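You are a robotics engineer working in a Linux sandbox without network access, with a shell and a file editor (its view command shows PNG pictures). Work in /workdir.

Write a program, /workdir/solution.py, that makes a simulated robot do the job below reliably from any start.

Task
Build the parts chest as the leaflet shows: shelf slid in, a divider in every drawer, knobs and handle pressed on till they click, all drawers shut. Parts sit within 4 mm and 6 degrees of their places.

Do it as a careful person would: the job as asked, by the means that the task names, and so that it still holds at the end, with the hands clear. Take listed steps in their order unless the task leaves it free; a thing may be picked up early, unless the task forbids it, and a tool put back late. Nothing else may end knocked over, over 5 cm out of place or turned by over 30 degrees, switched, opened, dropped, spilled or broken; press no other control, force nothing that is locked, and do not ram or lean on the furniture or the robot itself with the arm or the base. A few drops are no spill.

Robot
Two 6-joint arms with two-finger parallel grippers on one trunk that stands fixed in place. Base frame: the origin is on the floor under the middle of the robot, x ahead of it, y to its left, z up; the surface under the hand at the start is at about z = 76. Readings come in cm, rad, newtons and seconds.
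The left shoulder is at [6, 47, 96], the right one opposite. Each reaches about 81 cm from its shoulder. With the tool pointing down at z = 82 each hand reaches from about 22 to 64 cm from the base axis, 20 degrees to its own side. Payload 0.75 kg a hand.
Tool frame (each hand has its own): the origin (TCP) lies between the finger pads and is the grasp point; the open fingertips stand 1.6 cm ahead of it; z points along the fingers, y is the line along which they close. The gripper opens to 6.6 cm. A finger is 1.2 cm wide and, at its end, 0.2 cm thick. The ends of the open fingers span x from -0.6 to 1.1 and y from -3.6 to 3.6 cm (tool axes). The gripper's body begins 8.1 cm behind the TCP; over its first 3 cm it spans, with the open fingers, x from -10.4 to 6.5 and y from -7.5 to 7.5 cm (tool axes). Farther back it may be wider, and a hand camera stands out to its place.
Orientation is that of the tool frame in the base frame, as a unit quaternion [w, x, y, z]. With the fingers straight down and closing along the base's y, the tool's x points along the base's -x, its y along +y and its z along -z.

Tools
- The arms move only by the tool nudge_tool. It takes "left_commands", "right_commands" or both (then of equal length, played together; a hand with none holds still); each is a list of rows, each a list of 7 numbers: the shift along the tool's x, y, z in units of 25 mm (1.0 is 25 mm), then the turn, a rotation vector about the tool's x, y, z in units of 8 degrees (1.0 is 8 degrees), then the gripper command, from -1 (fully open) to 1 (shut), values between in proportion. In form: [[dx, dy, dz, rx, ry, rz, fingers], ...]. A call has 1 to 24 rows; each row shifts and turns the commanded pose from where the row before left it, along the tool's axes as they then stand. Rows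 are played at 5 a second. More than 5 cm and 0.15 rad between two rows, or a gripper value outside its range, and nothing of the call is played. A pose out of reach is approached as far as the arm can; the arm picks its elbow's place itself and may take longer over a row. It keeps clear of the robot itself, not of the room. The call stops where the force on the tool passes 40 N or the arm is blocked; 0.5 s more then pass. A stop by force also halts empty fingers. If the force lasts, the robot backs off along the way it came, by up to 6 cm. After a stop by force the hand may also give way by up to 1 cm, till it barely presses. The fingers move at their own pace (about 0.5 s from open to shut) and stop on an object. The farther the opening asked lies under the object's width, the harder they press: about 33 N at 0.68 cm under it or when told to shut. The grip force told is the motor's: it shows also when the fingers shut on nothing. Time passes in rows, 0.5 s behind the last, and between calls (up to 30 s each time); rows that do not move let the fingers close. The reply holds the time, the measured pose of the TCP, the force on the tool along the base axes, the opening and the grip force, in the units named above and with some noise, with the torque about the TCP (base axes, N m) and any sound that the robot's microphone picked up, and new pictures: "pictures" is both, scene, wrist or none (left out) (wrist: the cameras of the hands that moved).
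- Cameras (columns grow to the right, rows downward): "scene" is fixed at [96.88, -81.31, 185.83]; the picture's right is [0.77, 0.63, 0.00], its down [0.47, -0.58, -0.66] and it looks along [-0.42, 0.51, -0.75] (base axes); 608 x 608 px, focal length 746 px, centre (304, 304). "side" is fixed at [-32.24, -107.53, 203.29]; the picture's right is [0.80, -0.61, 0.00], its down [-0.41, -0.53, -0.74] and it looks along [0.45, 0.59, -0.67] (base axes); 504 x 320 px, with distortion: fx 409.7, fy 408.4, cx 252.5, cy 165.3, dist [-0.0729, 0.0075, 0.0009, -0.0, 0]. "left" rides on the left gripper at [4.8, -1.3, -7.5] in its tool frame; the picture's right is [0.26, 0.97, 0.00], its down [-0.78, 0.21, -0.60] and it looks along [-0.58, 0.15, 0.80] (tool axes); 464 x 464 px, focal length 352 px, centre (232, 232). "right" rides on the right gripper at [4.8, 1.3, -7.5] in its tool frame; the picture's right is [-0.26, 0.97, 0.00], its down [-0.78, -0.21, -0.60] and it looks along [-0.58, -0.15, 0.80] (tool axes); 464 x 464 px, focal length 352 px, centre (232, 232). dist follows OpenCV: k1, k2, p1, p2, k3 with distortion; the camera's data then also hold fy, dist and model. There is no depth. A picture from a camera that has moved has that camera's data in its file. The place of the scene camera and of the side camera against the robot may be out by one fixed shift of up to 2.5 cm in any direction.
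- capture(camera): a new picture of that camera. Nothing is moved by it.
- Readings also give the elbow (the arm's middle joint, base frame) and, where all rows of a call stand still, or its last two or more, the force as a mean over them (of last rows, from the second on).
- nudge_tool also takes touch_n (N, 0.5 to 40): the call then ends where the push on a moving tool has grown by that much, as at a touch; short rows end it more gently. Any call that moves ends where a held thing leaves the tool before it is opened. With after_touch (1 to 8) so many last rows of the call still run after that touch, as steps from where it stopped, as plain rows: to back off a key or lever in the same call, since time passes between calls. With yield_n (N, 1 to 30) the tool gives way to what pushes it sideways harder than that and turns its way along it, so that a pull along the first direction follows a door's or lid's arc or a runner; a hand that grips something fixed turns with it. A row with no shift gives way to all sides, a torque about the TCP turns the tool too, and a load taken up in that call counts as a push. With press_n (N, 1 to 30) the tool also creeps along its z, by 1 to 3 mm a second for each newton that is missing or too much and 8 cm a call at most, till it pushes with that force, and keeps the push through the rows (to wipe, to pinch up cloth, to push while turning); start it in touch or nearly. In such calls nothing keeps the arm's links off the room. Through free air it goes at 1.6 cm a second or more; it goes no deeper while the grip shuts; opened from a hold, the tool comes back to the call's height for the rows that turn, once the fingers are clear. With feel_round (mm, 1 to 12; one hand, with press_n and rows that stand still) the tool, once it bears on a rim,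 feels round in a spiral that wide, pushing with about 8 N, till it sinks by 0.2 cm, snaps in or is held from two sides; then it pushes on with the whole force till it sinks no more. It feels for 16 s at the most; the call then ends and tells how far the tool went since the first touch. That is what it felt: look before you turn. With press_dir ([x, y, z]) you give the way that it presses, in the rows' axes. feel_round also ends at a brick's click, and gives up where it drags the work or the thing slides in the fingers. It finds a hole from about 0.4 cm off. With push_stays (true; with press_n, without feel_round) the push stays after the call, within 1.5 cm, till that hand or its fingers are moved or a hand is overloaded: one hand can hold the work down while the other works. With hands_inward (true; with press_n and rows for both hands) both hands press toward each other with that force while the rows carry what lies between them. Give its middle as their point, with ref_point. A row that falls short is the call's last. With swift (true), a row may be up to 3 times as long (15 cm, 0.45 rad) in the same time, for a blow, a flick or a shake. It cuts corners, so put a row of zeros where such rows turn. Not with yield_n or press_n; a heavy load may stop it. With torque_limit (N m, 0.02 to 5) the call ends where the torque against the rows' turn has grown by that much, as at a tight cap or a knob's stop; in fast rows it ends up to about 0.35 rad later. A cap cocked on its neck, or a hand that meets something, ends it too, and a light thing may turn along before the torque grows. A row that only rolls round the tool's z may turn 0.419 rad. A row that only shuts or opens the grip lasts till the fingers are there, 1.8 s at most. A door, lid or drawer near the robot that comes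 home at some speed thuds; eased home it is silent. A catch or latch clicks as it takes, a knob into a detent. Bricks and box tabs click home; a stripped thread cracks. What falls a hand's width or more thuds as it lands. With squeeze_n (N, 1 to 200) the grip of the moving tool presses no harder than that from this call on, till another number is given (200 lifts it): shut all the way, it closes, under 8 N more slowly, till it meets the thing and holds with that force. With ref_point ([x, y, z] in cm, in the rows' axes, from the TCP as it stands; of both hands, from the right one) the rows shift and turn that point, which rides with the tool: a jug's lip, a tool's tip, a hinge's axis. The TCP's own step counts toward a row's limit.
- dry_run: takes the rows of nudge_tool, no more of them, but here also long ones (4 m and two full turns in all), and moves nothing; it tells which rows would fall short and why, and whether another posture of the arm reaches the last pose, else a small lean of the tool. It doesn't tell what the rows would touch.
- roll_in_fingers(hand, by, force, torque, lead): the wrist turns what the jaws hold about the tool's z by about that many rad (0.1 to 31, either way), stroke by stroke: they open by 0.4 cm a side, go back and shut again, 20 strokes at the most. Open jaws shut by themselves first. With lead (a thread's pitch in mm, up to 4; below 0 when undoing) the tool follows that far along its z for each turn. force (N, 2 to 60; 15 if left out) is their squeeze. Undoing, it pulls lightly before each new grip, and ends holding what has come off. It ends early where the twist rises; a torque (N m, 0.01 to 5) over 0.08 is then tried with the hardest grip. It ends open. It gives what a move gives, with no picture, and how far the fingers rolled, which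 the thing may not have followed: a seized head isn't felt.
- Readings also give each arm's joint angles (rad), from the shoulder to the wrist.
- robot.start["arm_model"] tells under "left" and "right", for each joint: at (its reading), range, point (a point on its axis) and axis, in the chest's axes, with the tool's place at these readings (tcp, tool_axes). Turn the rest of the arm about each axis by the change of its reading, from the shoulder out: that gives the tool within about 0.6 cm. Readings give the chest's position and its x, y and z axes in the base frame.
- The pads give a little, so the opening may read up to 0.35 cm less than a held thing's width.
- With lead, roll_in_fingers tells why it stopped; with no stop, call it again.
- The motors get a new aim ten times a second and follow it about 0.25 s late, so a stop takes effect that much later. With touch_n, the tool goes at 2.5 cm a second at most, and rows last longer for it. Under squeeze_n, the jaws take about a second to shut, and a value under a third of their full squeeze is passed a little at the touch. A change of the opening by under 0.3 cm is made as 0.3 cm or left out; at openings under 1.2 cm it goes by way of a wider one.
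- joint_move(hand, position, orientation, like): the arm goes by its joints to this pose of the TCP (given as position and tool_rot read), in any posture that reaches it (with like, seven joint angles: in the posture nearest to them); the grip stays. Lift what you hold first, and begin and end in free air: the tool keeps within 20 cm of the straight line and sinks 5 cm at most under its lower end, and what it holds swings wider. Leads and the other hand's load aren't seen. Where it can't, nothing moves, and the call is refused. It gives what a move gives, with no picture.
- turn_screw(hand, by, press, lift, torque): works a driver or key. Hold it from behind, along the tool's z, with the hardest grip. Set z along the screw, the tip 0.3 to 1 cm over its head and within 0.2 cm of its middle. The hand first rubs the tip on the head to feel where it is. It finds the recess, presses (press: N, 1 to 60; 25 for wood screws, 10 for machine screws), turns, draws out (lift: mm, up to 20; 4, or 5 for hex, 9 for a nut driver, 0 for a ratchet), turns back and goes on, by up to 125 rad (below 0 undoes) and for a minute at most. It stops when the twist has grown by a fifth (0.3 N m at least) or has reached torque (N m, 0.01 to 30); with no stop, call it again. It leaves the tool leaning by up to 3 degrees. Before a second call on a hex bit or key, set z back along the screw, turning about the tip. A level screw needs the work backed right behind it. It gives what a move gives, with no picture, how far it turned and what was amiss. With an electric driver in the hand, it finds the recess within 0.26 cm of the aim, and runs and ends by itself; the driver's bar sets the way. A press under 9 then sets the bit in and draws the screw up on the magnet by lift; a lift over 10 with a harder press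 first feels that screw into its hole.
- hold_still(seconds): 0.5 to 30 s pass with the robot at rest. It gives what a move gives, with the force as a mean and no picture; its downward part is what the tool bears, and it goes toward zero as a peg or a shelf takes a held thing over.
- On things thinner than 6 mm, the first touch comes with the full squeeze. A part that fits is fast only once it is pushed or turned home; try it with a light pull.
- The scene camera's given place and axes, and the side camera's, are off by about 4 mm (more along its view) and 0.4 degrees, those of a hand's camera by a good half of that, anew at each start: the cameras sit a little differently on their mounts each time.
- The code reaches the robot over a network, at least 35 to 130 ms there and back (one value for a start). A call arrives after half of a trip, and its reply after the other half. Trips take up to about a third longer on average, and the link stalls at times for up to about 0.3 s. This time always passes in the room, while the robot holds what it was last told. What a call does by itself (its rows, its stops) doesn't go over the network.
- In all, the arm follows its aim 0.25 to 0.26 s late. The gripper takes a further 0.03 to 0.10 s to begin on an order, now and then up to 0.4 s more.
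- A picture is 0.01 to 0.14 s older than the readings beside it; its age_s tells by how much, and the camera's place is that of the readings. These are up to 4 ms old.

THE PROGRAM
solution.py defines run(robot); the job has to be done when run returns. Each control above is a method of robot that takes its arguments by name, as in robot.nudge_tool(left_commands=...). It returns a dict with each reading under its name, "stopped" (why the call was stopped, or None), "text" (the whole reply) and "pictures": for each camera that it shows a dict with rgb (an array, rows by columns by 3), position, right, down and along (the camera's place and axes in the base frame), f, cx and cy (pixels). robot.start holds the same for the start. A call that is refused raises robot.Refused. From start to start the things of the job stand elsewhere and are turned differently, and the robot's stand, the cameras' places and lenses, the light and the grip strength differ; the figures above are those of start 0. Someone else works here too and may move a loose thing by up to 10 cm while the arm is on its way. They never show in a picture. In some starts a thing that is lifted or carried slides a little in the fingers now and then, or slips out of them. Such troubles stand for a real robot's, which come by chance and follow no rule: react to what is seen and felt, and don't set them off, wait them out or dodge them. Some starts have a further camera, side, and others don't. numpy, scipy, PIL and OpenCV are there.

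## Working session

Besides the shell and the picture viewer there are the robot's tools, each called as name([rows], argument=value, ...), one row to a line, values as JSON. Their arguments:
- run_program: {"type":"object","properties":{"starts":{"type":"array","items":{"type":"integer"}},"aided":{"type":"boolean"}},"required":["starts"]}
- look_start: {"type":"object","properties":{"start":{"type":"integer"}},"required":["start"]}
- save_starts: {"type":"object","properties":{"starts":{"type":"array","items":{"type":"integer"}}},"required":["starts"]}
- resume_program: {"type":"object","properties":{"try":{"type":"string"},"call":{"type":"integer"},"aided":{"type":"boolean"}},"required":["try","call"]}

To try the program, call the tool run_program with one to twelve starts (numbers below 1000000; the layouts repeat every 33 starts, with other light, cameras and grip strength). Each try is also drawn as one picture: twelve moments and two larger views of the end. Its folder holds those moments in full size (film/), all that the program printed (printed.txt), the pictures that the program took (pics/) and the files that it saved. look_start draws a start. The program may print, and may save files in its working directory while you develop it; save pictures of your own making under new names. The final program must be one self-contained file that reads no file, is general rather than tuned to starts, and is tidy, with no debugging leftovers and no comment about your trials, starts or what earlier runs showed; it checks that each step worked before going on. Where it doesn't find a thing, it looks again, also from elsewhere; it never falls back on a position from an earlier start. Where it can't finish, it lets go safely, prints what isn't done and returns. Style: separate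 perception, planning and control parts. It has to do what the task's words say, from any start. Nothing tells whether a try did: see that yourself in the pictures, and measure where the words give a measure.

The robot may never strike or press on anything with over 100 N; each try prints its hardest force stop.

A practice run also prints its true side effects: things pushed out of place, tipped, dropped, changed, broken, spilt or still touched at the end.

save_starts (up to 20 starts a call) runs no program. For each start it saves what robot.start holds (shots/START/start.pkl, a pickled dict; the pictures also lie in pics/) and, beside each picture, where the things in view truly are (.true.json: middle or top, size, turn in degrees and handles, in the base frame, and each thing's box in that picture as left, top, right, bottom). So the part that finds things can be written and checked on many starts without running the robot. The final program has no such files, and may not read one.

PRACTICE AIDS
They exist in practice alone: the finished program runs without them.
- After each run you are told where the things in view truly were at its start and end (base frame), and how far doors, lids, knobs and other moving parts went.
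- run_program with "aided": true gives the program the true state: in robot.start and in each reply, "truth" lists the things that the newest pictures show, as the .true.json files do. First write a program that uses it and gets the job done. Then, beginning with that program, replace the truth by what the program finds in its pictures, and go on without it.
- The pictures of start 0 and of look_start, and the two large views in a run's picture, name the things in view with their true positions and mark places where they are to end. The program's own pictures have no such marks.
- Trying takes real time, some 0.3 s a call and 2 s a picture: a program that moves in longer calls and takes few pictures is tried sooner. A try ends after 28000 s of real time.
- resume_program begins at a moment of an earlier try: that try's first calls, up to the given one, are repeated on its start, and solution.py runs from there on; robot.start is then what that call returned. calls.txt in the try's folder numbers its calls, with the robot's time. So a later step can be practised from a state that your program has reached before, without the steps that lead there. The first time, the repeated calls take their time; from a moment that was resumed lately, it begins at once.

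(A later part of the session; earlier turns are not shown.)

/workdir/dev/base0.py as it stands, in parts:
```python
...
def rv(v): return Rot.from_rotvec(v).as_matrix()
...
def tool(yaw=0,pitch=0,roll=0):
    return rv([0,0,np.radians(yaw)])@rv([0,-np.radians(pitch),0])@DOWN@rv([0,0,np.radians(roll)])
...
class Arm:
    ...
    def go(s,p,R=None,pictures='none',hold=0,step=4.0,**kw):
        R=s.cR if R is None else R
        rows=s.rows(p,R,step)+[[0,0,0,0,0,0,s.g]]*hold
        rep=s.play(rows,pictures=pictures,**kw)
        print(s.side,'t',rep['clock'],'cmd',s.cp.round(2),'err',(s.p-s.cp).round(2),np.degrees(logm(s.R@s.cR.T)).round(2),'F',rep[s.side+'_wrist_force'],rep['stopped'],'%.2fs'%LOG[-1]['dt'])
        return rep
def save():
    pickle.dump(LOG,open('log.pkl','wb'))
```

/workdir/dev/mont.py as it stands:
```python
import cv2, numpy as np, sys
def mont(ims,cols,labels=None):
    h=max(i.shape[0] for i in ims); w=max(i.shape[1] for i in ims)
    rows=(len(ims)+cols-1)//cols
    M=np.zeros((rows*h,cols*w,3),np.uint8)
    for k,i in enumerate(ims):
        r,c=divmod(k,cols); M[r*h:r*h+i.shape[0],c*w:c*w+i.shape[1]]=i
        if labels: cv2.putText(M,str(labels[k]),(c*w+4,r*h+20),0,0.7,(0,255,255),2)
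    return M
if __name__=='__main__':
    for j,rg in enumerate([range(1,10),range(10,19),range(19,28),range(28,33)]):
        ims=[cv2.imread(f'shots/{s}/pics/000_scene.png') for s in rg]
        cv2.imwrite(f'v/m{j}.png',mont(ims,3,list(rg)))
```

```bash
cd /workdir; ls -la runs/003_start0 runs/003_start0/*/ | head -90; cut -c1-330 runs/003_start0/printed.txt | head -120; head -5 runs/003_start0/calls.txt | cut -c1-300
```

```text
runs/003_start0:
total 18700
drwxr-xr-x 4 agent agent     4096 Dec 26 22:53 .
drwxr-xr-x 3 agent agent     4096 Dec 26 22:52 ..
-rw-r--r-- 1 agent agent     1297 Jan  1  1970 calls.txt
drwxr-xr-x 2 agent agent     4096 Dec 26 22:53 film
-rw-r--r-- 1 agent agent   996644 Jan  1  1970 film.png
-rw-r--r-- 1 agent agent 18106292 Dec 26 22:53 log.pkl
drwxr-xr-x 2 agent agent     4096 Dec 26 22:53 pics
-rw-r--r-- 1 agent agent    12305 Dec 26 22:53 printed.txt
-rw-r--r-- 1 agent agent     3440 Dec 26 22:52 solution.py

runs/003_start0/film/:
total 2480
drwxr-xr-x 2 agent agent   4096 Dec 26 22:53 .
drwxr-xr-x 4 agent agent   4096 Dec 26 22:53 ..
-rw-r--r-- 1 agent agent 219618 Jan  1  1970 00_0s.png
-rw-r--r-- 1 agent agent 201123 Jan  1  1970 01_6s.png
-rw-r--r-- 1 agent agent 201110 Jan  1  1970 02_17s.png
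-rw-r--r-- 1 agent agent 200855 Jan  1  1970 03_22s.png
-rw-r--r-- 1 agent agent 201029 Jan  1  1970 04_28s.png
-rw-r--r-- 1 agent agent 200907 Jan  1  1970 05_40s.png
-rw-r--r-- 1 agent agent 219544 Jan  1  1970 06_47s.png
-rw-r--r-- 1 agent agent 218731 Jan  1  1970 07_56s.png
-rw-r--r-- 1 agent agent 200415 Jan  1  1970 08_62s.png
-rw-r--r-- 1 agent agent 200194 Jan  1  1970 09_67s.png
-rw-r--r-- 1 agent agent 217510 Jan  1  1970 10_74s.png
-rw-r--r-- 1 agent agent 217505 Jan  1  1970 11_74s.png

runs/003_start0/pics/:
total 9812
drwxr-xr-x 2 agent agent   4096 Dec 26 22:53 .
drwxr-xr-x 4 agent agent   4096 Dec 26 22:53 ..
-rw-r--r-- 1 agent agent    196 Jan  1  1970 000_left.json
-rw-r--r-- 1 agent agent 278928 Jan  1  1970 000_left.png
-rw-r--r-- 1 agent agent    197 Jan  1  1970 000_right.json
-rw-r--r-- 1 agent agent 337354 Jan  1  1970 000_right.png
-rw-r--r-- 1 agent agent    194 Jan  1  1970 000_scene.json
-rw-r--r-- 1 agent agent 583749 Jan  1  1970 000_scene.png
-rw-r--r-- 1 agent agent    275 Jan  1  1970 000_side.json
-rw-r--r-- 1 agent agent 244397 Jan  1  1970 000_side.png
-rw-r--r-- 1 agent agent    196 Jan  1  1970 001_left.json
-rw-r--r-- 1 agent agent 275121 Jan  1  1970 001_left.png
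-rw-r--r-- 1 agent agent    197 Jan  1  1970 045_left.json
-rw-r--r-- 1 agent agent 267363 Jan  1  1970 045_left.png
-rw-r--r-- 1 agent agent    196 Jan  1  1970 047_left.json
-rw-r--r-- 1 agent agent 260343 Jan  1  1970 047_left.png
-rw-r--r-- 1 agent agent    195 Jan  1  1970 048_left.json
-rw-r--r-- 1 agent agent 256239 Jan  1  1970 048_left.png
-rw-r--r-- 1 agent agent    196 Jan  1  1970 049_left.json
-rw-r--r-- 1 agent agent 247663 Jan  1  1970 049_left.png
-rw-r--r-- 1 agent agent    193 Jan  1  1970 050_left.json
-rw-r--r-- 1 agent agent 235998 Jan  1  1970 050_left.png
-rw-r--r-- 1 agent agent    192 Jan  1  1970 052_left.json
-rw-r--r-- 1 agent agent 270909 Jan  1  1970 052_left.png
-rw-r--r-- 1 agent agent    192 Jan  1  1970 053_left.json
-rw-r--r-- 1 agent agent 266466 Jan  1  1970 053_left.png
-rw-r--r-- 1 agent agent    193 Jan  1  1970 054_left.json
-rw-r--r-- 1 agent agent 250597 Jan  1  1970 054_left.png
-rw-r--r-- 1 agent agent    195 Jan  1  1970 055_left.json
-rw-r--r-- 1 agent agent 256321 Jan  1  1970 055_left.png
-rw-r--r-- 1 agent agent    194 Jan  1  1970 055_scene.json
-rw-r--r-- 1 agent agent 583103 Jan  1  1970 055_scene.png
-rw-r--r-- 1 agent agent    196 Jan  1  1970 057_left.json
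-rw-r--r-- 1 agent agent 247643 Jan  1  1970 057_left.png
-rw-r--r-- 1 agent agent    195 Jan  1  1970 058_left.json
-rw-r--r-- 1 agent agent 239237 Jan  1  1970 058_left.png
-rw-r--r-- 1 agent agent    194 Jan  1  1970 058_scene.json
-rw-r--r-- 1 agent agent 582363 Jan  1  1970 058_scene.png
-rw-r--r-- 1 agent agent    194 Jan  1  1970 060_left.json
-rw-r--r-- 1 agent agent 250713 Jan  1  1970 060_left.png
-rw-r--r-- 1 agent agent    194 Jan  1  1970 060_scene.json
-rw-r--r-- 1 agent agent 582247 Jan  1  1970 060_scene.png
-rw-r--r-- 1 agent agent    196 Jan  1  1970 062_right.json
-rw-r--r-- 1 agent agent 325305 Jan  1  1970 062_right.png
-rw-r--r-- 1 agent agent    195 Jan  1  1970 063_right.json
-rw-r--r-- 1 agent agent 309022 Jan  1  1970 063_right.png
-rw-r--r-- 1 agent agent    195 Jan  1  1970 066_right.json
-rw-r--r-- 1 agent agent 323771 Jan  1  1970 066_right.png
-rw-r--r-- 1 agent agent    197 Jan  1  1970 067_right.json
-rw-r--r-- 1 agent agent 311813 Jan  1  1970 067_right.png
-rw-r--r-- 1 agent agent    193 Jan  1  1970 069_right.json
-rw-r--r-- 1 agent agent 320562 Jan  1  1970 069_right.png
-rw-r--r-- 1 agent agent    194 Jan  1  1970 069_scene.json
-rw-r--r-- 1 agent agent 582614 Jan  1  1970 069_scene.png
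-rw-r--r-- 1 agent agent    195 Jan  1  1970 070_right.json
-rw-r--r-- 1 agent agent 329132 Jan  1  1970 070_right.png
-rw-r--r-- 1 agent agent    193 Jan  1  1970 070_scene.json
-rw-r--r-- 1 agent agent 580489 Jan  1  1970 070_scene.png
-rw-r--r-- 1 agent agent    275 Jan  1  1970 072_side.json
/workdir/runs/003_start0
left t 1.2 cmd [ 38.  24. 100.] err [ 0.06 -0.22  0.55] [-0.34 -0.57 -0.11] F [-0.4, -0.8, 1.6] None 0.73s
clock: 1.2
left_position: [38.06, 23.78, 100.55]
left_tool_rot: [0.005, 0.001, 1.0, -0.003]
left_wrist_force: [-0.4, -0.8, 1.6]
left_moment: [0.02, 0.03, 0.07]
left_opening: 6.6
left_gripper_force: 0.0
left_joint angles: [0.627, 0.127, 0.0, 1.593, -0.002, 1.408, 0.625]
left_elbow: [13.88, 41.29, 125.0]
right_position: [33.98, -9.44, 103.54]
right_tool_rot: [-0.005, -0.004, 1.0, -0.008]
right_wrist_force: [2.4, 4.3, 2.7]
right_moment: [-0.1, 0.0, -0.06]
right_opening: 6.6
right_gripper_force: 0.2
right_joint angles: [0.93, 0.407, 0.0, 1.087, 0.0, 1.667, 0.923]
right_elbow: [16.3, -33.11, 121.21]
left joints allow a turn about the tool's z of: [3.665, -2.443]
chest position: [0.01, 0.01, 95.99]
chest axes: [[1.0, 0.0, 0.0], [0.0, 1.0, 0.0], [0.0, 0.0, 1.0]]
left t 2.2 cmd [ 38.  24. 100.] err [ 0.11 -0.19  0.4 ] [-0.34 -0.46 -0.  ] F [-0.9, 0.3, 2.3] None 0.25s
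left t 3.2 cmd [ 38.  24. 100.] err [ 0.11 -0.18  0.38] [-0.34 -0.34 -0.  ] F [-0.8, -0.5, 2.2] None 0.27s
left t 4.0 cmd [ 38.1  24.  100. ] err [ 0.01 -0.18  0.37] [-0.34 -0.34 -0.  ] F [-0.8, 0.0, 1.0] None 0.23s
left t 4.8 cmd [ 38.2  24.  100. ] err [-0.08 -0.16  0.24] [-0.23 -0.23 -0.11] F [-4.1, 1.4, 0.1] None 0.23s
left t 5.7 cmd [ 38.3  24.  100. ] err [-0.15 -0.12  0.22] [-0.23 -0.11 -0.11] F [-3.6, 1.0, 0.2] None 0.24s
left t 6.4 cmd [ 38.4  24.  100. ] err [-0.22 -0.11  0.1 ] [-0.11  0.   -0.11] F [-4.2, 3.0, -0.3] None 0.34s
left t 7.2 cmd [ 38.5  24.  100. ] err [-0.21 -0.03  0.04] [-0.11  0.11 -0.11] F [-4.9, 3.0, -1.4] None 0.22s
left t 8.1 cmd [ 38.6  24.  100. ] err [-0.3  -0.05 -0.06] [ 0.    0.23 -0.11] F [-6.0, 3.4, -1.7] None 0.22s
left t 8.9 cmd [ 38.5  24.  100. ] err [-0.19 -0.05 -0.06] [ 0.    0.23 -0.11] F [-6.2, 3.3, -2.0] None 0.20s
left t 9.7 cmd [ 38.4  24.  100. ] err [-0.08 -0.05 -0.06] [ 0.    0.23 -0.11] F [-2.6, 1.1, -0.2] None 0.22s
left t 10.5 cmd [ 38.3  24.  100. ] err [ 0.02 -0.05 -0.06] [ 0.    0.23 -0.11] F [0.3, 0.3, -0.1] None 0.21s
left t 11.3 cmd [ 38.2  24.  100. ] err [ 0.12 -0.05 -0.06] [ 0.    0.23 -0.11] F [0.2, -0.8, -0.3] None 0.20s
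left t 12.1 cmd [ 38.1  24.  100. ] err [ 0.22 -0.04 -0.06] [ 0.    0.23 -0.11] F [2.9, -1.5, 0.6] None 0.28s
left t 12.9 cmd [ 38.  24. 100.] err [ 0.23  0.   -0.19] [ 0.11  0.23 -0.  ] F [6.2, -3.5, 1.3] None 0.21s
left t 13.7 cmd [ 38.   24.1 100. ] err [ 0.2  -0.08 -0.31] [ 0.23  0.46 -0.  ] F [5.6, -5.2, 1.6] None 0.21s
left t 14.5 cmd [ 38.   24.2 100. ] err [ 0.12 -0.1  -0.38] [ 0.23  0.46 -0.  ] F [6.7, -4.0, 1.1] None 0.20s
left t 15.3 cmd [ 38.   24.3 100. ] err [ 0.11 -0.2  -0.38] [ 0.23  0.46 -0.  ] F [6.6, -4.6, 1.5] None 0.21s
left t 16.1 cmd [ 38.   24.4 100. ] err [ 0.02 -0.24 -0.32] [ 0.23  0.46 -0.  ] F [6.1, -5.1, 0.4] None 0.21s
left t 16.9 cmd [ 38.   24.5 100. ] err [-0.01 -0.3  -0.35] [ 0.23  0.46 -0.11] F [6.4, -5.2, 1.4] None 0.21s
left t 17.7 cmd [ 38.   24.6 100. ] err [ 0.06 -0.26 -0.33] [ 0.23  0.46 -0.11] F [7.3, -4.8, 0.6] None 0.27s
left t 18.5 cmd [ 38.   24.5 100. ] err [ 0.05 -0.15 -0.32] [ 0.23  0.46 -0.11] F [4.6, -3.6, 0.0] None 0.20s
left t 19.3 cmd [ 38.   24.4 100. ] err [ 0.05 -0.05 -0.32] [ 0.23  0.46 -0.11] F [2.1, -2.7, -0.8] None 0.29s
left t 20.1 cmd [ 38.   24.3 100. ] err [ 0.05  0.06 -0.31] [ 0.23  0.46 -0.11] F [2.0, -1.4, -0.1] None 0.21s
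left t 20.9 cmd [ 38.   24.2 100. ] err [ 0.05  0.15 -0.29] [ 0.23  0.46 -0.11] F [-2.3, 3.3, -2.5] None 0.21s
left t 21.7 cmd [ 38.   24.1 100. ] err [ 0.05  0.24 -0.28] [ 0.11  0.46 -0.  ] F [-2.7, 1.8, -2.1] None 0.21s
left t 22.5 cmd [ 38.  24. 100.] err [ 0.04  0.24 -0.2 ] [ 0.11  0.34 -0.  ] F [-4.3, 3.2, -3.0] None 0.21s
left t 23.3 cmd [ 38.   24.  100.1] err [ 0.01  0.24 -0.29] [ 0.23  0.34 -0.  ] F [-2.6, 4.0, -3.5] None 0.30s
left t 24.1 cmd [ 38.   24.  100.2] err [-0.02  0.26 -0.3 ] [ 0.23  0.46 -0.  ] F [-2.4, 3.8, -2.6] None 0.23s
left t 24.9 cmd [ 38.   24.  100.3] err [ 0.01  0.22 -0.3 ] [ 0.23  0.34 -0.  ] F [-2.1, 3.0, -2.8] None 0.22s
left t 25.7 cmd [ 38.   24.  100.4] err [-0.02  0.23 -0.35] [ 0.23  0.46 -0.  ] F [-2.4, 3.1, -3.3] None 0.22s
left t 26.5 cmd [ 38.   24.  100.5] err [-0.07  0.25 -0.4 ] [ 0.34  0.57 -0.  ] F [-2.3, 1.8, -3.4] None 0.23s
left t 27.3 cmd [ 38.   24.  100.6] err [ 0.01  0.23 -0.37] [ 0.23  0.46 -0.  ] F [-3.1, 3.3, -3.3] None 0.22s
left t 28.1 cmd [ 38.   24.  100.5] err [ 0.01  0.22 -0.26] [ 0.23  0.46 -0.  ] F [-1.3, 2.2, -1.3] None 0.22s
left t 28.9 cmd [ 38.   24.  100.4] err [ 0.04  0.2  -0.15] [ 0.23  0.46 -0.  ] F [0.5, 0.7, -0.2] None 0.32s
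left t 29.7 cmd [ 38.   24.  100.3] err [ 0.09  0.12 -0.06] [ 0.    0.34 -0.  ] F [2.3, -1.5, 0.5] None 0.21s
left t 30.5 cmd [ 38.   24.  100.2] err [0.12 0.09 0.04] [ 0.    0.23 -0.  ] F [1.2, -0.5, 1.6] None 0.20s
left t 31.3 cmd [ 38.   24.  100.1] err [0.14 0.08 0.18] [-0.23  0.   -0.  ] F [4.0, -1.8, 1.5] None 0.21s
left t 32.1 cmd [ 38.  24. 100.] err [0.18 0.04 0.27] [-0.23 -0.11 -0.  ] F [1.5, -1.2, 2.2] None 0.21s
left t 33.8 cmd [ 38.  24. 100.] err [0.19 0.01 0.13] [-0.23 -0.23  0.11] F [3.7, -1.1, 2.6] None 0.62s
5.0 0.1
left t 35.4 cmd [ 38.  24. 100.] err [ 0.14 -0.04  0.11] [-0.34 -0.11  0.11] F [1.3, -0.8, 1.5] None 0.68s
3.3 0.1
left t 37.0 cmd [ 38.  24. 100.] err [0.15 0.   0.1 ] [-0.23 -0.23 -0.  ] F [0.9, -1.6, 0.1] None 0.67s
1.7 0.0
left t 38.6 cmd [ 38.  24. 100.] err [0.15 0.01 0.1 ] [-0.11 -0.23  0.11] F [0.4, 2.0, 0.0] None 0.59s
0.6 0.0
left t 40.2 cmd [ 38.  24. 100.] err [ 0.08 -0.02  0.11] [-0.11 -0.11  0.11] F [-0.4, 0.9, -1.1] None 0.60s
0.0 26.2
left t 42.0 cmd [ 38.  24. 100.] err [0.12 0.03 0.11] [ 0.   -0.23  0.23] F [0.4, 0.5, -0.2] None 0.70s
6.59 0.0
left t 43.6 cmd [43. 26. 90.] err [ 0.15 -0.24  0.35] [-0.34 -0.46  0.  ] F [0.8, -1.1, 3.1] None 0.67s
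left t 45.1 cmd [45. 26. 85.] err [-0.3  -0.05  0.04] [ 0.11  0.23 -0.11] F [-7.0, 3.0, 2.3] None 0.71s
left t 47.1 cmd [41. 26. 83.] err [ 0.3   0.14 -0.17] [0.32 0.09 0.56] F [4.9, -2.9, -2.4] None 1.07s
left t 48.5 cmd [40. 26. 90.] err [-0.04  0.38 -0.42] [0.66 0.57 0.65] F [0.1, 0.9, -4.8] None 0.38s
left t 50.5 cmd [44. 14. 88.] err [0.09 0.36 0.15] [0.22 0.19 0.44] F [-4.3, 5.5, 0.3] None 0.80s
left t 52.4 cmd [45. 13. 83.] err [0.54 0.02 0.67] [-0.4  -0.39  0.22] F [2.0, 0.5, 2.5] None 1.02s
left t 54.1 cmd [45. 14. 93.] err [-0.21  0.17 -1.19] [1.03 1.12 0.  ] F [0.5, -0.1, -4.7] None 0.45s
left t 55.7 cmd [52.  9. 92.] err [-0.25 -0.11 -0.03] [ 0.27  0.18 -0.05] F [-8.5, 6.5, -1.1] None 0.91s
left t 58.1 cmd [ 35.  24. 105.] err [ 0.11 -0.17 -0.51] [ 0.23  0.11 -0.34] F [5.7, -5.4, 1.4] None 0.62s
right t 60.1 cmd [41. -9. 88.] err [-0.18  0.24  0.42] [ 0.34  0.   -0.34] F [-3.2, -1.7, 2.0] None 0.81s
right t 61.6 cmd [42.  -8.5 81. ] err [-0.09  0.4   0.4 ] [ 0.57 -0.23 -0.23] F [1.0, 1.0, 2.0] None 0.61s
right t 63.0 cmd [42.  -8.5 88. ] err [-0.46  0.03 -1.44] [-1.03  1.26 -0.11] F [-0.6, -0.8, -2.9] None 0.42s
right t 65.0 cmd [54. -8. 85.] err [-0.23  0.02 -0.02] [-0.23  0.67 -0.31] F [-11.5, -10.0, 0.3] None 0.78s
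right t 67.0 cmd [ 53. -18.  85.] err [ 0.01  0.16 -0.98] [-0.23  0.8   0.57] F [13.4, 6.9, -2.4] None 0.82s
right t 70.2 cmd [ 53. -22.  85.] err [-0.3   0.41 -1.  ] [-0.    0.89 -0.3 ] F [11.7, 6.9, -1.1] None 1.25s
right t 73.7 cmd [ 67. -24.  86.] err [-0.4   0.5  -0.32] [0.57 0.76 0.6 ] F [-14.3, -6.1, 0.5] None 1.34s
{'stopped': None, 'text': 'right hand would fall short: row 1, 2 (row 1: joint 2 at its end (1 is at the shoulder); short by 17.9 cm and 0.0 rad; no clear posture reaches the last pose from here)', 'right hand would fall short': 'row 1, 2 (row 1: joint 2 at its end (1 is at the shoulder); short by 17.9 cm and 0.0 rad; no clear p
0.30649805068969727 {'stopped': None, 'text': 'taken', 'taken': '', 'truth': [{'name': 'chest case', 'centre': [54.0, 7.9, 81.3], 'size': [17.0, 8.9, 10.7], 'yaw': -122.0, 'tilt': 0, 'foot_top_z': [76.0, 86.7]}, {'name': 'ribbed shelf', 'centre': [72.1, -24.6, 77.7], 'size': [16.4, 8.4, 1.5], 'yaw': 81.0, 'tilt': 11, 'foot_top_z
1 1.2 s nudge_tool
2 2.2 s nudge_tool
3 3.2 s nudge_tool
4 4.0 s nudge_tool
5 4.8 s nudge_tool
```

```bash
cd /workdir; cat > dev/show.py <<'E'
import sys,cv2,glob,numpy as np
sys.path.insert(0,'/workdir/dev')
from mont import mont
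# usage: show.py rundir out cols scale names...
d,out,cols,sc=sys.argv[1],sys.argv[2],int(sys.argv[3]),float(sys.argv[4])
ims=[];lab=[]
for n in sys.argv[5:]:
    for f in sorted(glob.glob(f'{d}/pics/{n}*.png')):
        im=cv2.imread(f)
        if 'left' in f or 'right' in f: im=cv2.rotate(im,cv2.ROTATE_180)
        im=cv2.resize(im,(int(464*sc),int(464*sc)),interpolation=cv2.INTER_CUBIC)
        ims.append(im); lab.append(f.split('/')[-1][:-4])
cv2.imwrite(out,mont(ims,cols,lab))
E
python3 dev/show.py runs/003_start0 v/a.png 4 1 001 045 047 048 049 050 053 054 055_l 057 058_l 060_l 062 063 066 067
```

```text
(no output)
```

View /workdir/v/a.png

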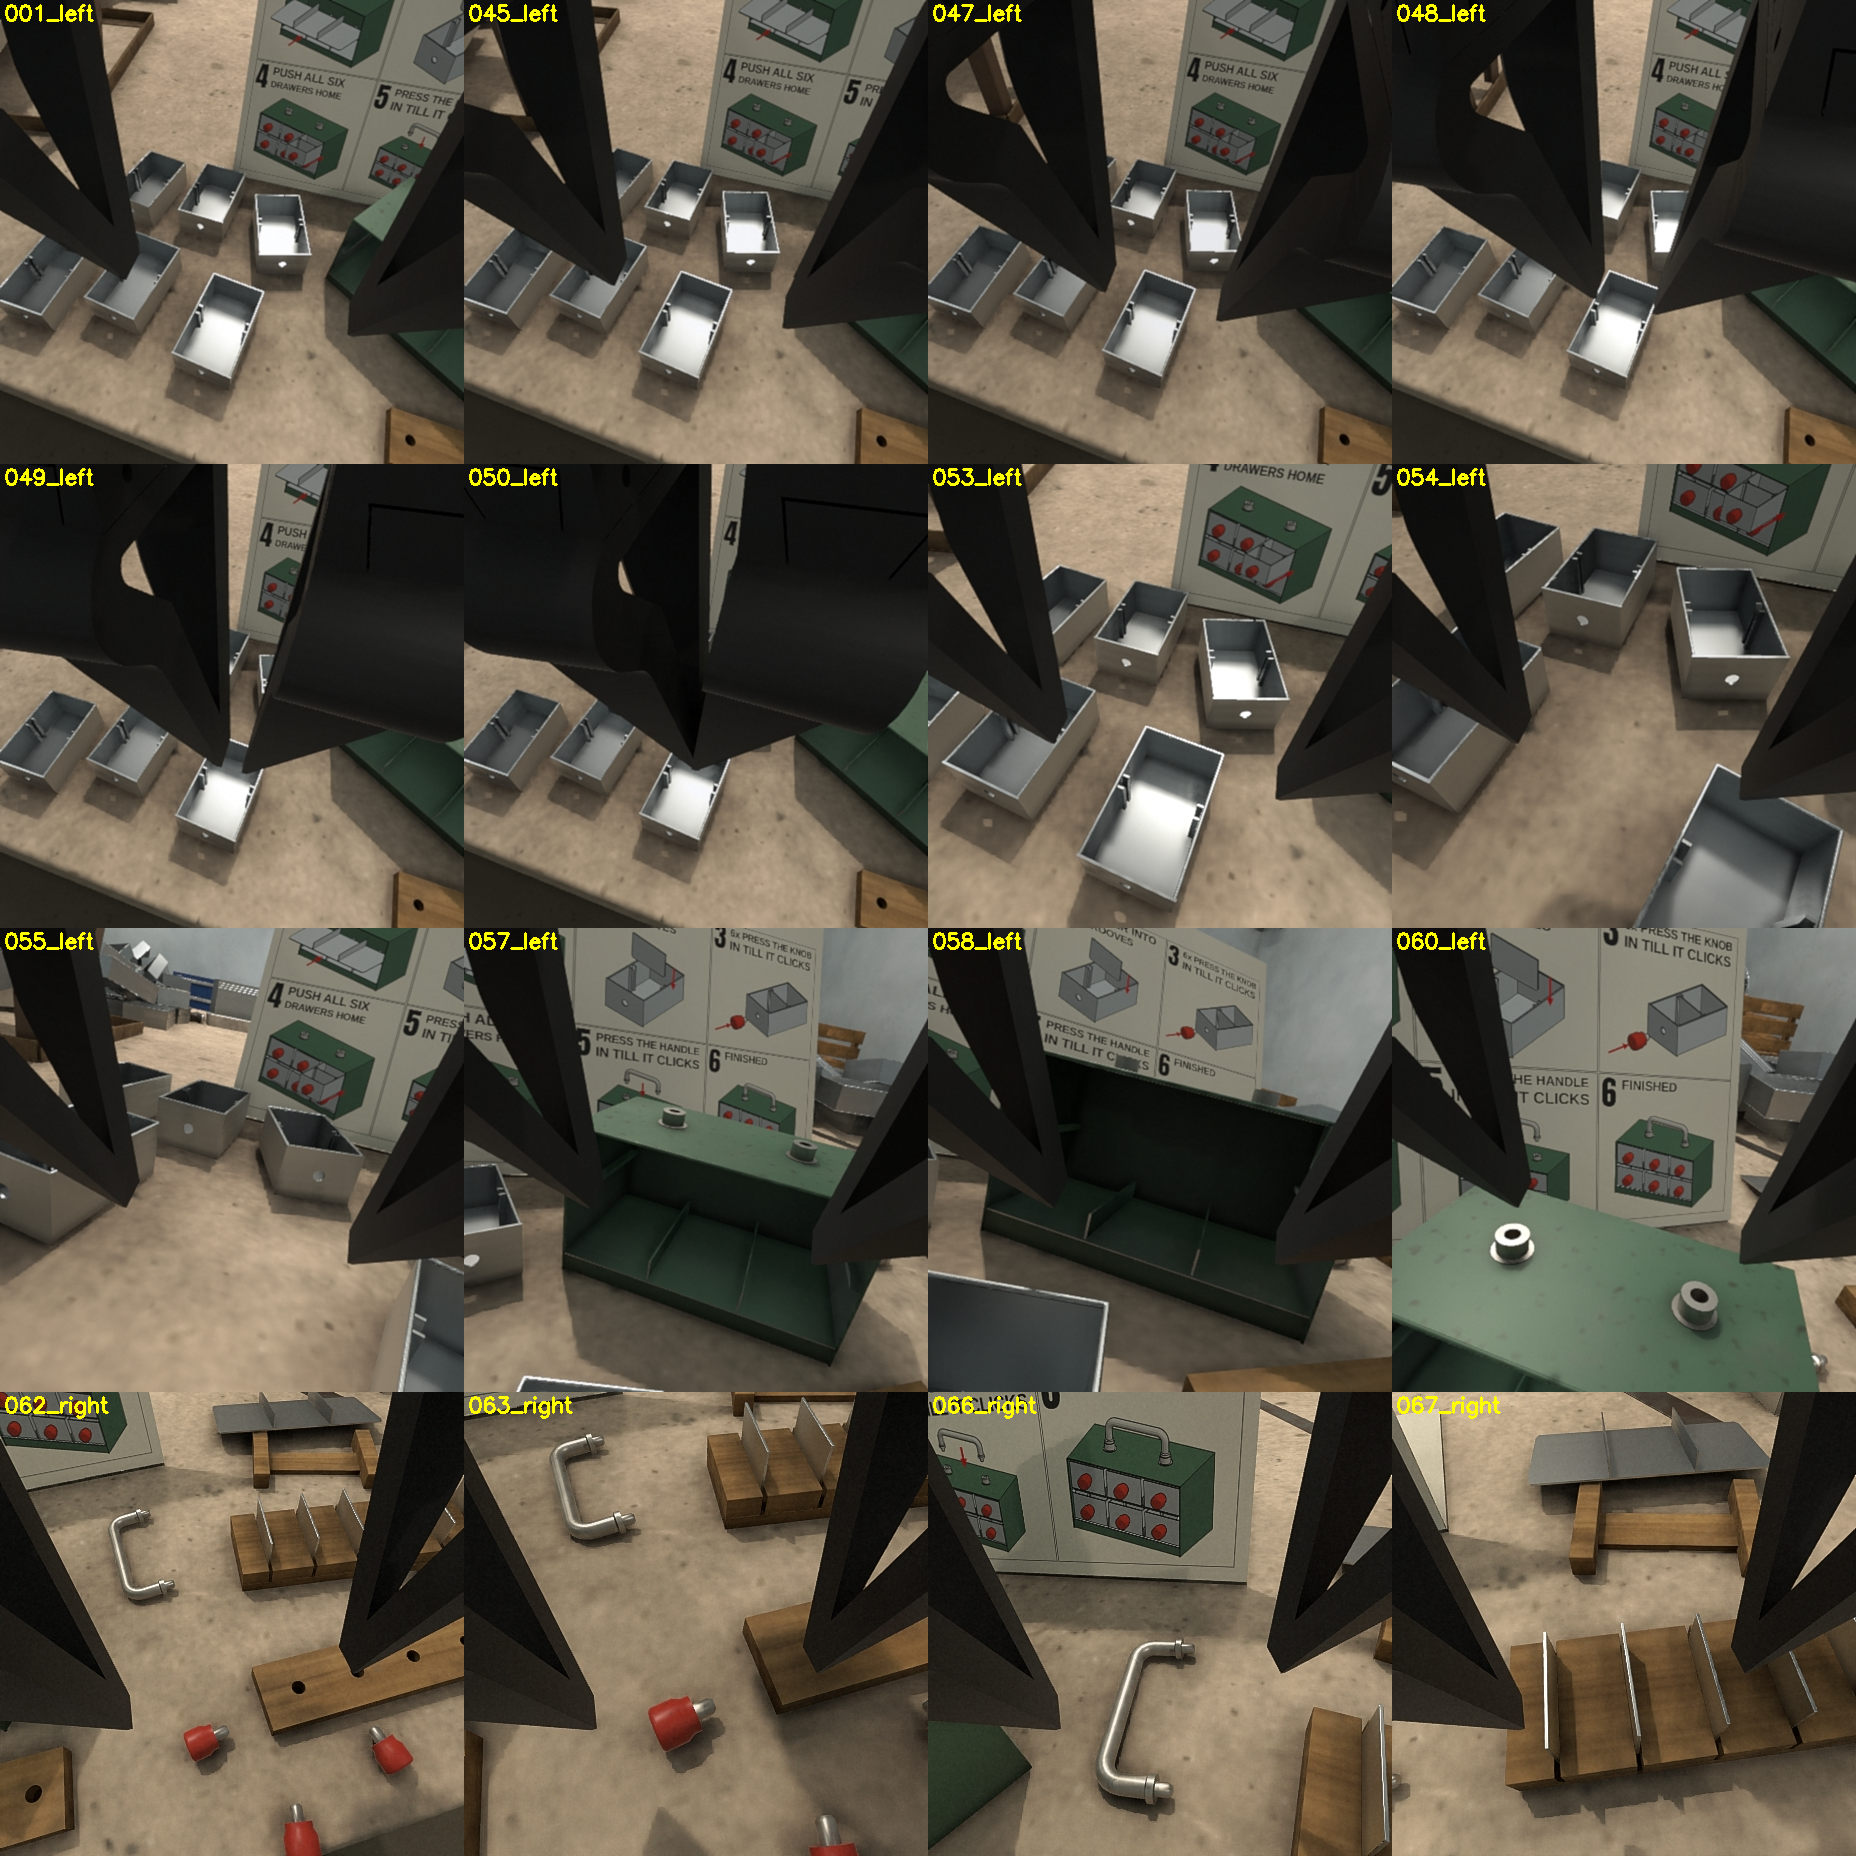

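```bash
cd /workdir
cat > dev/kin0.py <<'E'
import numpy as np, pickle
from base0 import *
def fk_model(m,q):
    T=np.eye(4)
    for i in range(7):
        a=np.array(m['axis'][i]); 
        if not a.any(): continue
        R=rv(a/np.linalg.norm(a)*(q[i]-m['at'][i])); p=np.array(m['point'][i])
        S=np.eye(4); S[:3,:3]=R; S[:3,3]=p-R@p; T=T@S
    return T
if __name__=='__main__':
  for s in range(3):
    st=pickle.load(open(f'/workdir/shots/{s}/start.pkl','rb'))
    for side in ('left','right'):
        m=st['arm_model'][side]
        T=np.eye(4); print(side, np.array(m['at'])-st[side+'_joint angles'])
        q=np.zeros(7)
        for i in range(7):
            a=np.array(m['axis'][i])
            if not a.any(): continue
            p=np.array(m['point'][i])
            print(i,(T[:3,:3]@p+T[:3,3]).round(3),(T[:3,:3]@a).round(4))
            R=rv(a/np.linalg.norm(a)*(0-m['at'][i])); S=np.eye(4); S[:3,:3]=R; S[:3,3]=p-R@p; T=T@S
        print('tcp',(T[:3,:3]@m['tcp']+T[:3,3]).round(3),(T[:3,:3]@np.array(m['tool_axes']).T).round(3).tolist())
E
cd dev; python3 kin0.py
```

```text
left [ 0.00025 -0.00013  0.       0.00032  0.00017  0.00016 -0.00119]
0 [ 6.  47.  -4.8] [ 0.  0. -1.]
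1 [ 6. 47.  0.] [-1.e-04  1.e+00  0.e+00]
3 [11.956 46.998 29.997] [-1.e-04  1.e+00 -0.e+00]
4 [11.95  46.999 49.997] [ 1.0000e-04  0.0000e+00 -1.0001e+00]
5 [11.952 46.997 59.993] [-1.e-04  1.e+00 -0.e+00]
6 [11.955 46.999 70.466] [-0.  0. -1.]
tcp [11.941 46.996 79.967] [[1.0, 0.001, -0.001], [-0.001, 1.0, -0.0], [0.001, -0.0, 1.0]]
right [ 0.00026 -0.00104  0.       0.00069  0.00035  0.0008  -0.00042]
0 [  6.   -47.    -4.81] [0. 0. 1.]
1 [  6. -47.  -0.] [-0.  1.  0.]
3 [ 11.959 -46.998  30.002] [-0.  1. -0.]
4 [ 11.96  -47.006  49.997] [1.e-04 0.e+00 1.e+00]
5 [ 11.961 -47.003  60.003] [0. 1. 0.]
6 [ 11.964 -47.     70.476] [ 0.e+00 -1.e-04  1.e+00]
tcp [ 11.962 -47.008  79.978] [[1.0, -0.001, -0.001], [0.001, 1.0, -0.0], [0.001, 0.0, 1.0]]
left [-2.20e-04  3.00e-05  0.00e+00 -2.10e-04  1.70e-04 -1.32e-03  6.40e-04]
0 [ 6.  47.  -4.8] [ 0.  0. -1.]
1 [ 6. 47.  0.] [-1.e-04  1.e+00  0.e+00]
3 [11.957 47.    29.999] [-1.e-04  1.e+00  0.e+00]
4 [11.955 47.    49.994] [ 1.e-04  0.e+00 -1.e+00]
5 [11.954 46.997 59.995] [-0.  1. -0.]
6 [11.946 47.002 70.468] [ 0. -0. -1.]
tcp [11.942 47.006 79.971] [[1.0, 0.001, -0.001], [-0.001, 1.0, 0.0], [0.001, -0.0, 1.0]]
right [ 0.00054  0.00037  0.      -0.00022  0.00035 -0.00052 -0.00082]
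0 [  6.   -47.    -4.81] [0. 0. 1.]
1 [  6. -47.  -0.] [-0.      0.9999  0.    ]
3 [ 11.951 -46.998  30.004] [-0.      0.9999  0.    ]
4 [ 11.954 -46.998  50.013] [-1.e-04 -0.e+00  1.e+00]
5 [ 11.95  -46.995  60.007] [ 0.e+00  1.e+00 -1.e-04]
6 [ 11.949 -47.003  70.49 ] [-0.e+00  1.e-04  1.e+00]
tcp [ 11.94  -46.993  79.982] [[1.0, -0.001, -0.001], [0.001, 1.0, 0.0], [0.001, -0.0, 1.0]]
left [-4.7e-04 -3.5e-04  0.0e+00  3.1e-04 -8.0e-05  2.3e-04  8.2e-04]
0 [ 6.  47.  -4.8] [ 0.  0. -1.]
1 [ 6. 47.  0.] [-0.  1.  0.]
3 [11.95  47.001 30.002] [-0.  1.  0.]
4 [11.949 47.002 50.003] [ 1.e-04 -0.e+00 -1.e+00]
5 [11.948 46.996 60.004] [-0.  1.  0.]
6 [11.945 46.998 70.476] [ 1.e-04  1.e-04 -1.e+00]
tcp [11.938 47.    79.978] [[1.0, 0.001, -0.001], [-0.001, 1.0, -0.0], [0.001, 0.0, 1.0]]
right [-8.7e-04 -2.6e-04  0.0e+00 -2.0e-05  3.5e-04 -2.7e-04 -6.0e-05]
0 [  6.   -47.    -4.81] [0. 0. 1.]
1 [  6. -47.   0.] [0. 1. 0.]
3 [ 11.954 -47.     30.002] [ 0.  1. -0.]
4 [ 11.956 -47.001  50.007] [ 0. -0.  1.]
5 [ 11.957 -46.998  60.007] [-0.  1. -0.]
6 [ 11.96  -47.001  70.48 ] [-0.  0.  1.]
tcp [ 11.952 -47.002  79.982] [[1.0, -0.001, -0.001], [0.001, 1.0, 0.0], [0.001, 0.0, 1.0]]
```

```bash
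cd /workdir
cat >> dev/base0.py <<'E'
def Rz(a): c,s=np.cos(a),np.sin(a); return np.array([[c,-s,0],[s,c,0],[0,0,1.]])
def Ry(a): c,s=np.cos(a),np.sin(a); return np.array([[c,0,s],[0,1,0],[-s,0,c]])
SH={'left':np.array([6,47,96.]),'right':np.array([6,-47,96.])}
SG={'left':np.array([-1,1,1,-1,1,-1.]),'right':np.ones(6)}
def fk(side,q,full=False):
    R=Rz(q[0]); ax=[np.array([0,0,1.]),R[:,1]]; pt=[SH[side],SH[side]]
    R=R@Ry(q[1]); p=SH[side]+R@[5.955,0,30]; ax.append(R[:,1]); pt.append(p)
    R=R@Ry(q[2]); p=p+R@[0,0,30.]; ax.append(R[:,2]); pt.append(p)
    R=R@Rz(q[3]); ax.append(R[:,1]); pt.append(p)
    R=R@Ry(q[4]); ax.append(R[:,2]); pt.append(p)
    p=p+R@[0,0,19.98]; R=R@Rz(q[5])
    if full: return p,R,np.array(ax),np.array(pt)
    return p,R
def ik(side,p,R):
    w=np.array(p)-19.98*R[:,2]-SH[side]
    q0=np.arctan2(w[1],w[0]); r=np.hypot(w[0],w[1]); a=np.hypot(5.955,30); b=30; d=np.hypot(r,w[2])
    c=(d*d-a*a-b*b)/(2*a*b)
    if abs(c)>1: return None
    e=np.arccos(c); ph=np.arctan2(5.955,30)
    q1=np.arctan2(r,w[2])-np.arctan2(b*np.sin(e),a+b*np.cos(e))-ph; q2=e+ph
    M=(Rz(q0)@Ry(q1+q2)).T@R
    q4=np.arccos(np.clip(M[2,2],-1,1)); q3=np.arctan2(M[1,2],M[0,2]); q5=np.arctan2(M[2,1],-M[2,0])
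    return np.array([q0,q1,q2,q3,q4,q5])
def qread(side,rep): return np.array(rep[side+'_joint angles'])[[0,1,3,4,5,6]]*SG[side]
E
cat dev/base0.py > solution.py; cat >> solution.py <<'E'
def run(robot):
    rng=np.random.default_rng(1)
    A={s:Arm(robot,s) for s in ('left','right')}
    for side,sg in (('left',1),('right',-1)):
        a=A[side]; o=A['right' if sg>0 else 'left']
        o.go([30,-sg*35,105],tool()); 
        poses=[]
        while len(poses)<36:
            p=np.array([rng.uniform(38,52),sg*rng.uniform(-6,45),rng.uniform(92,102)])
            R=rv(rng.normal(size=3)*[.25,.25,0])@tool(rng.uniform(-110,110),rng.uniform(-15,35))
            q=ik(side,p,R)
            if q is None or q[2]<0.55 or abs(q[3])>1.2 or q[4]>2.1 or q[4]<.3 or abs(q[5])>2.6: continue
            ax=R@[-.58,0,.8]
            if ax[2]>-.55: continue
            hit=p+ax*(76-p[2])/ax[2]
            if hit[0]<42: continue
            poses.append((p,R,q))
        cur=qread(side,a.rep)
        while poses:
            k=int(np.argmin([np.abs(x[2]-cur).sum() for x in poses])); p,R,cur=poses.pop(k)
            a.go(p,R,hold=3,pictures='wrist')
        a.go([35,sg*25,105],tool())
    save()
E
```

```text
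(no output)
```

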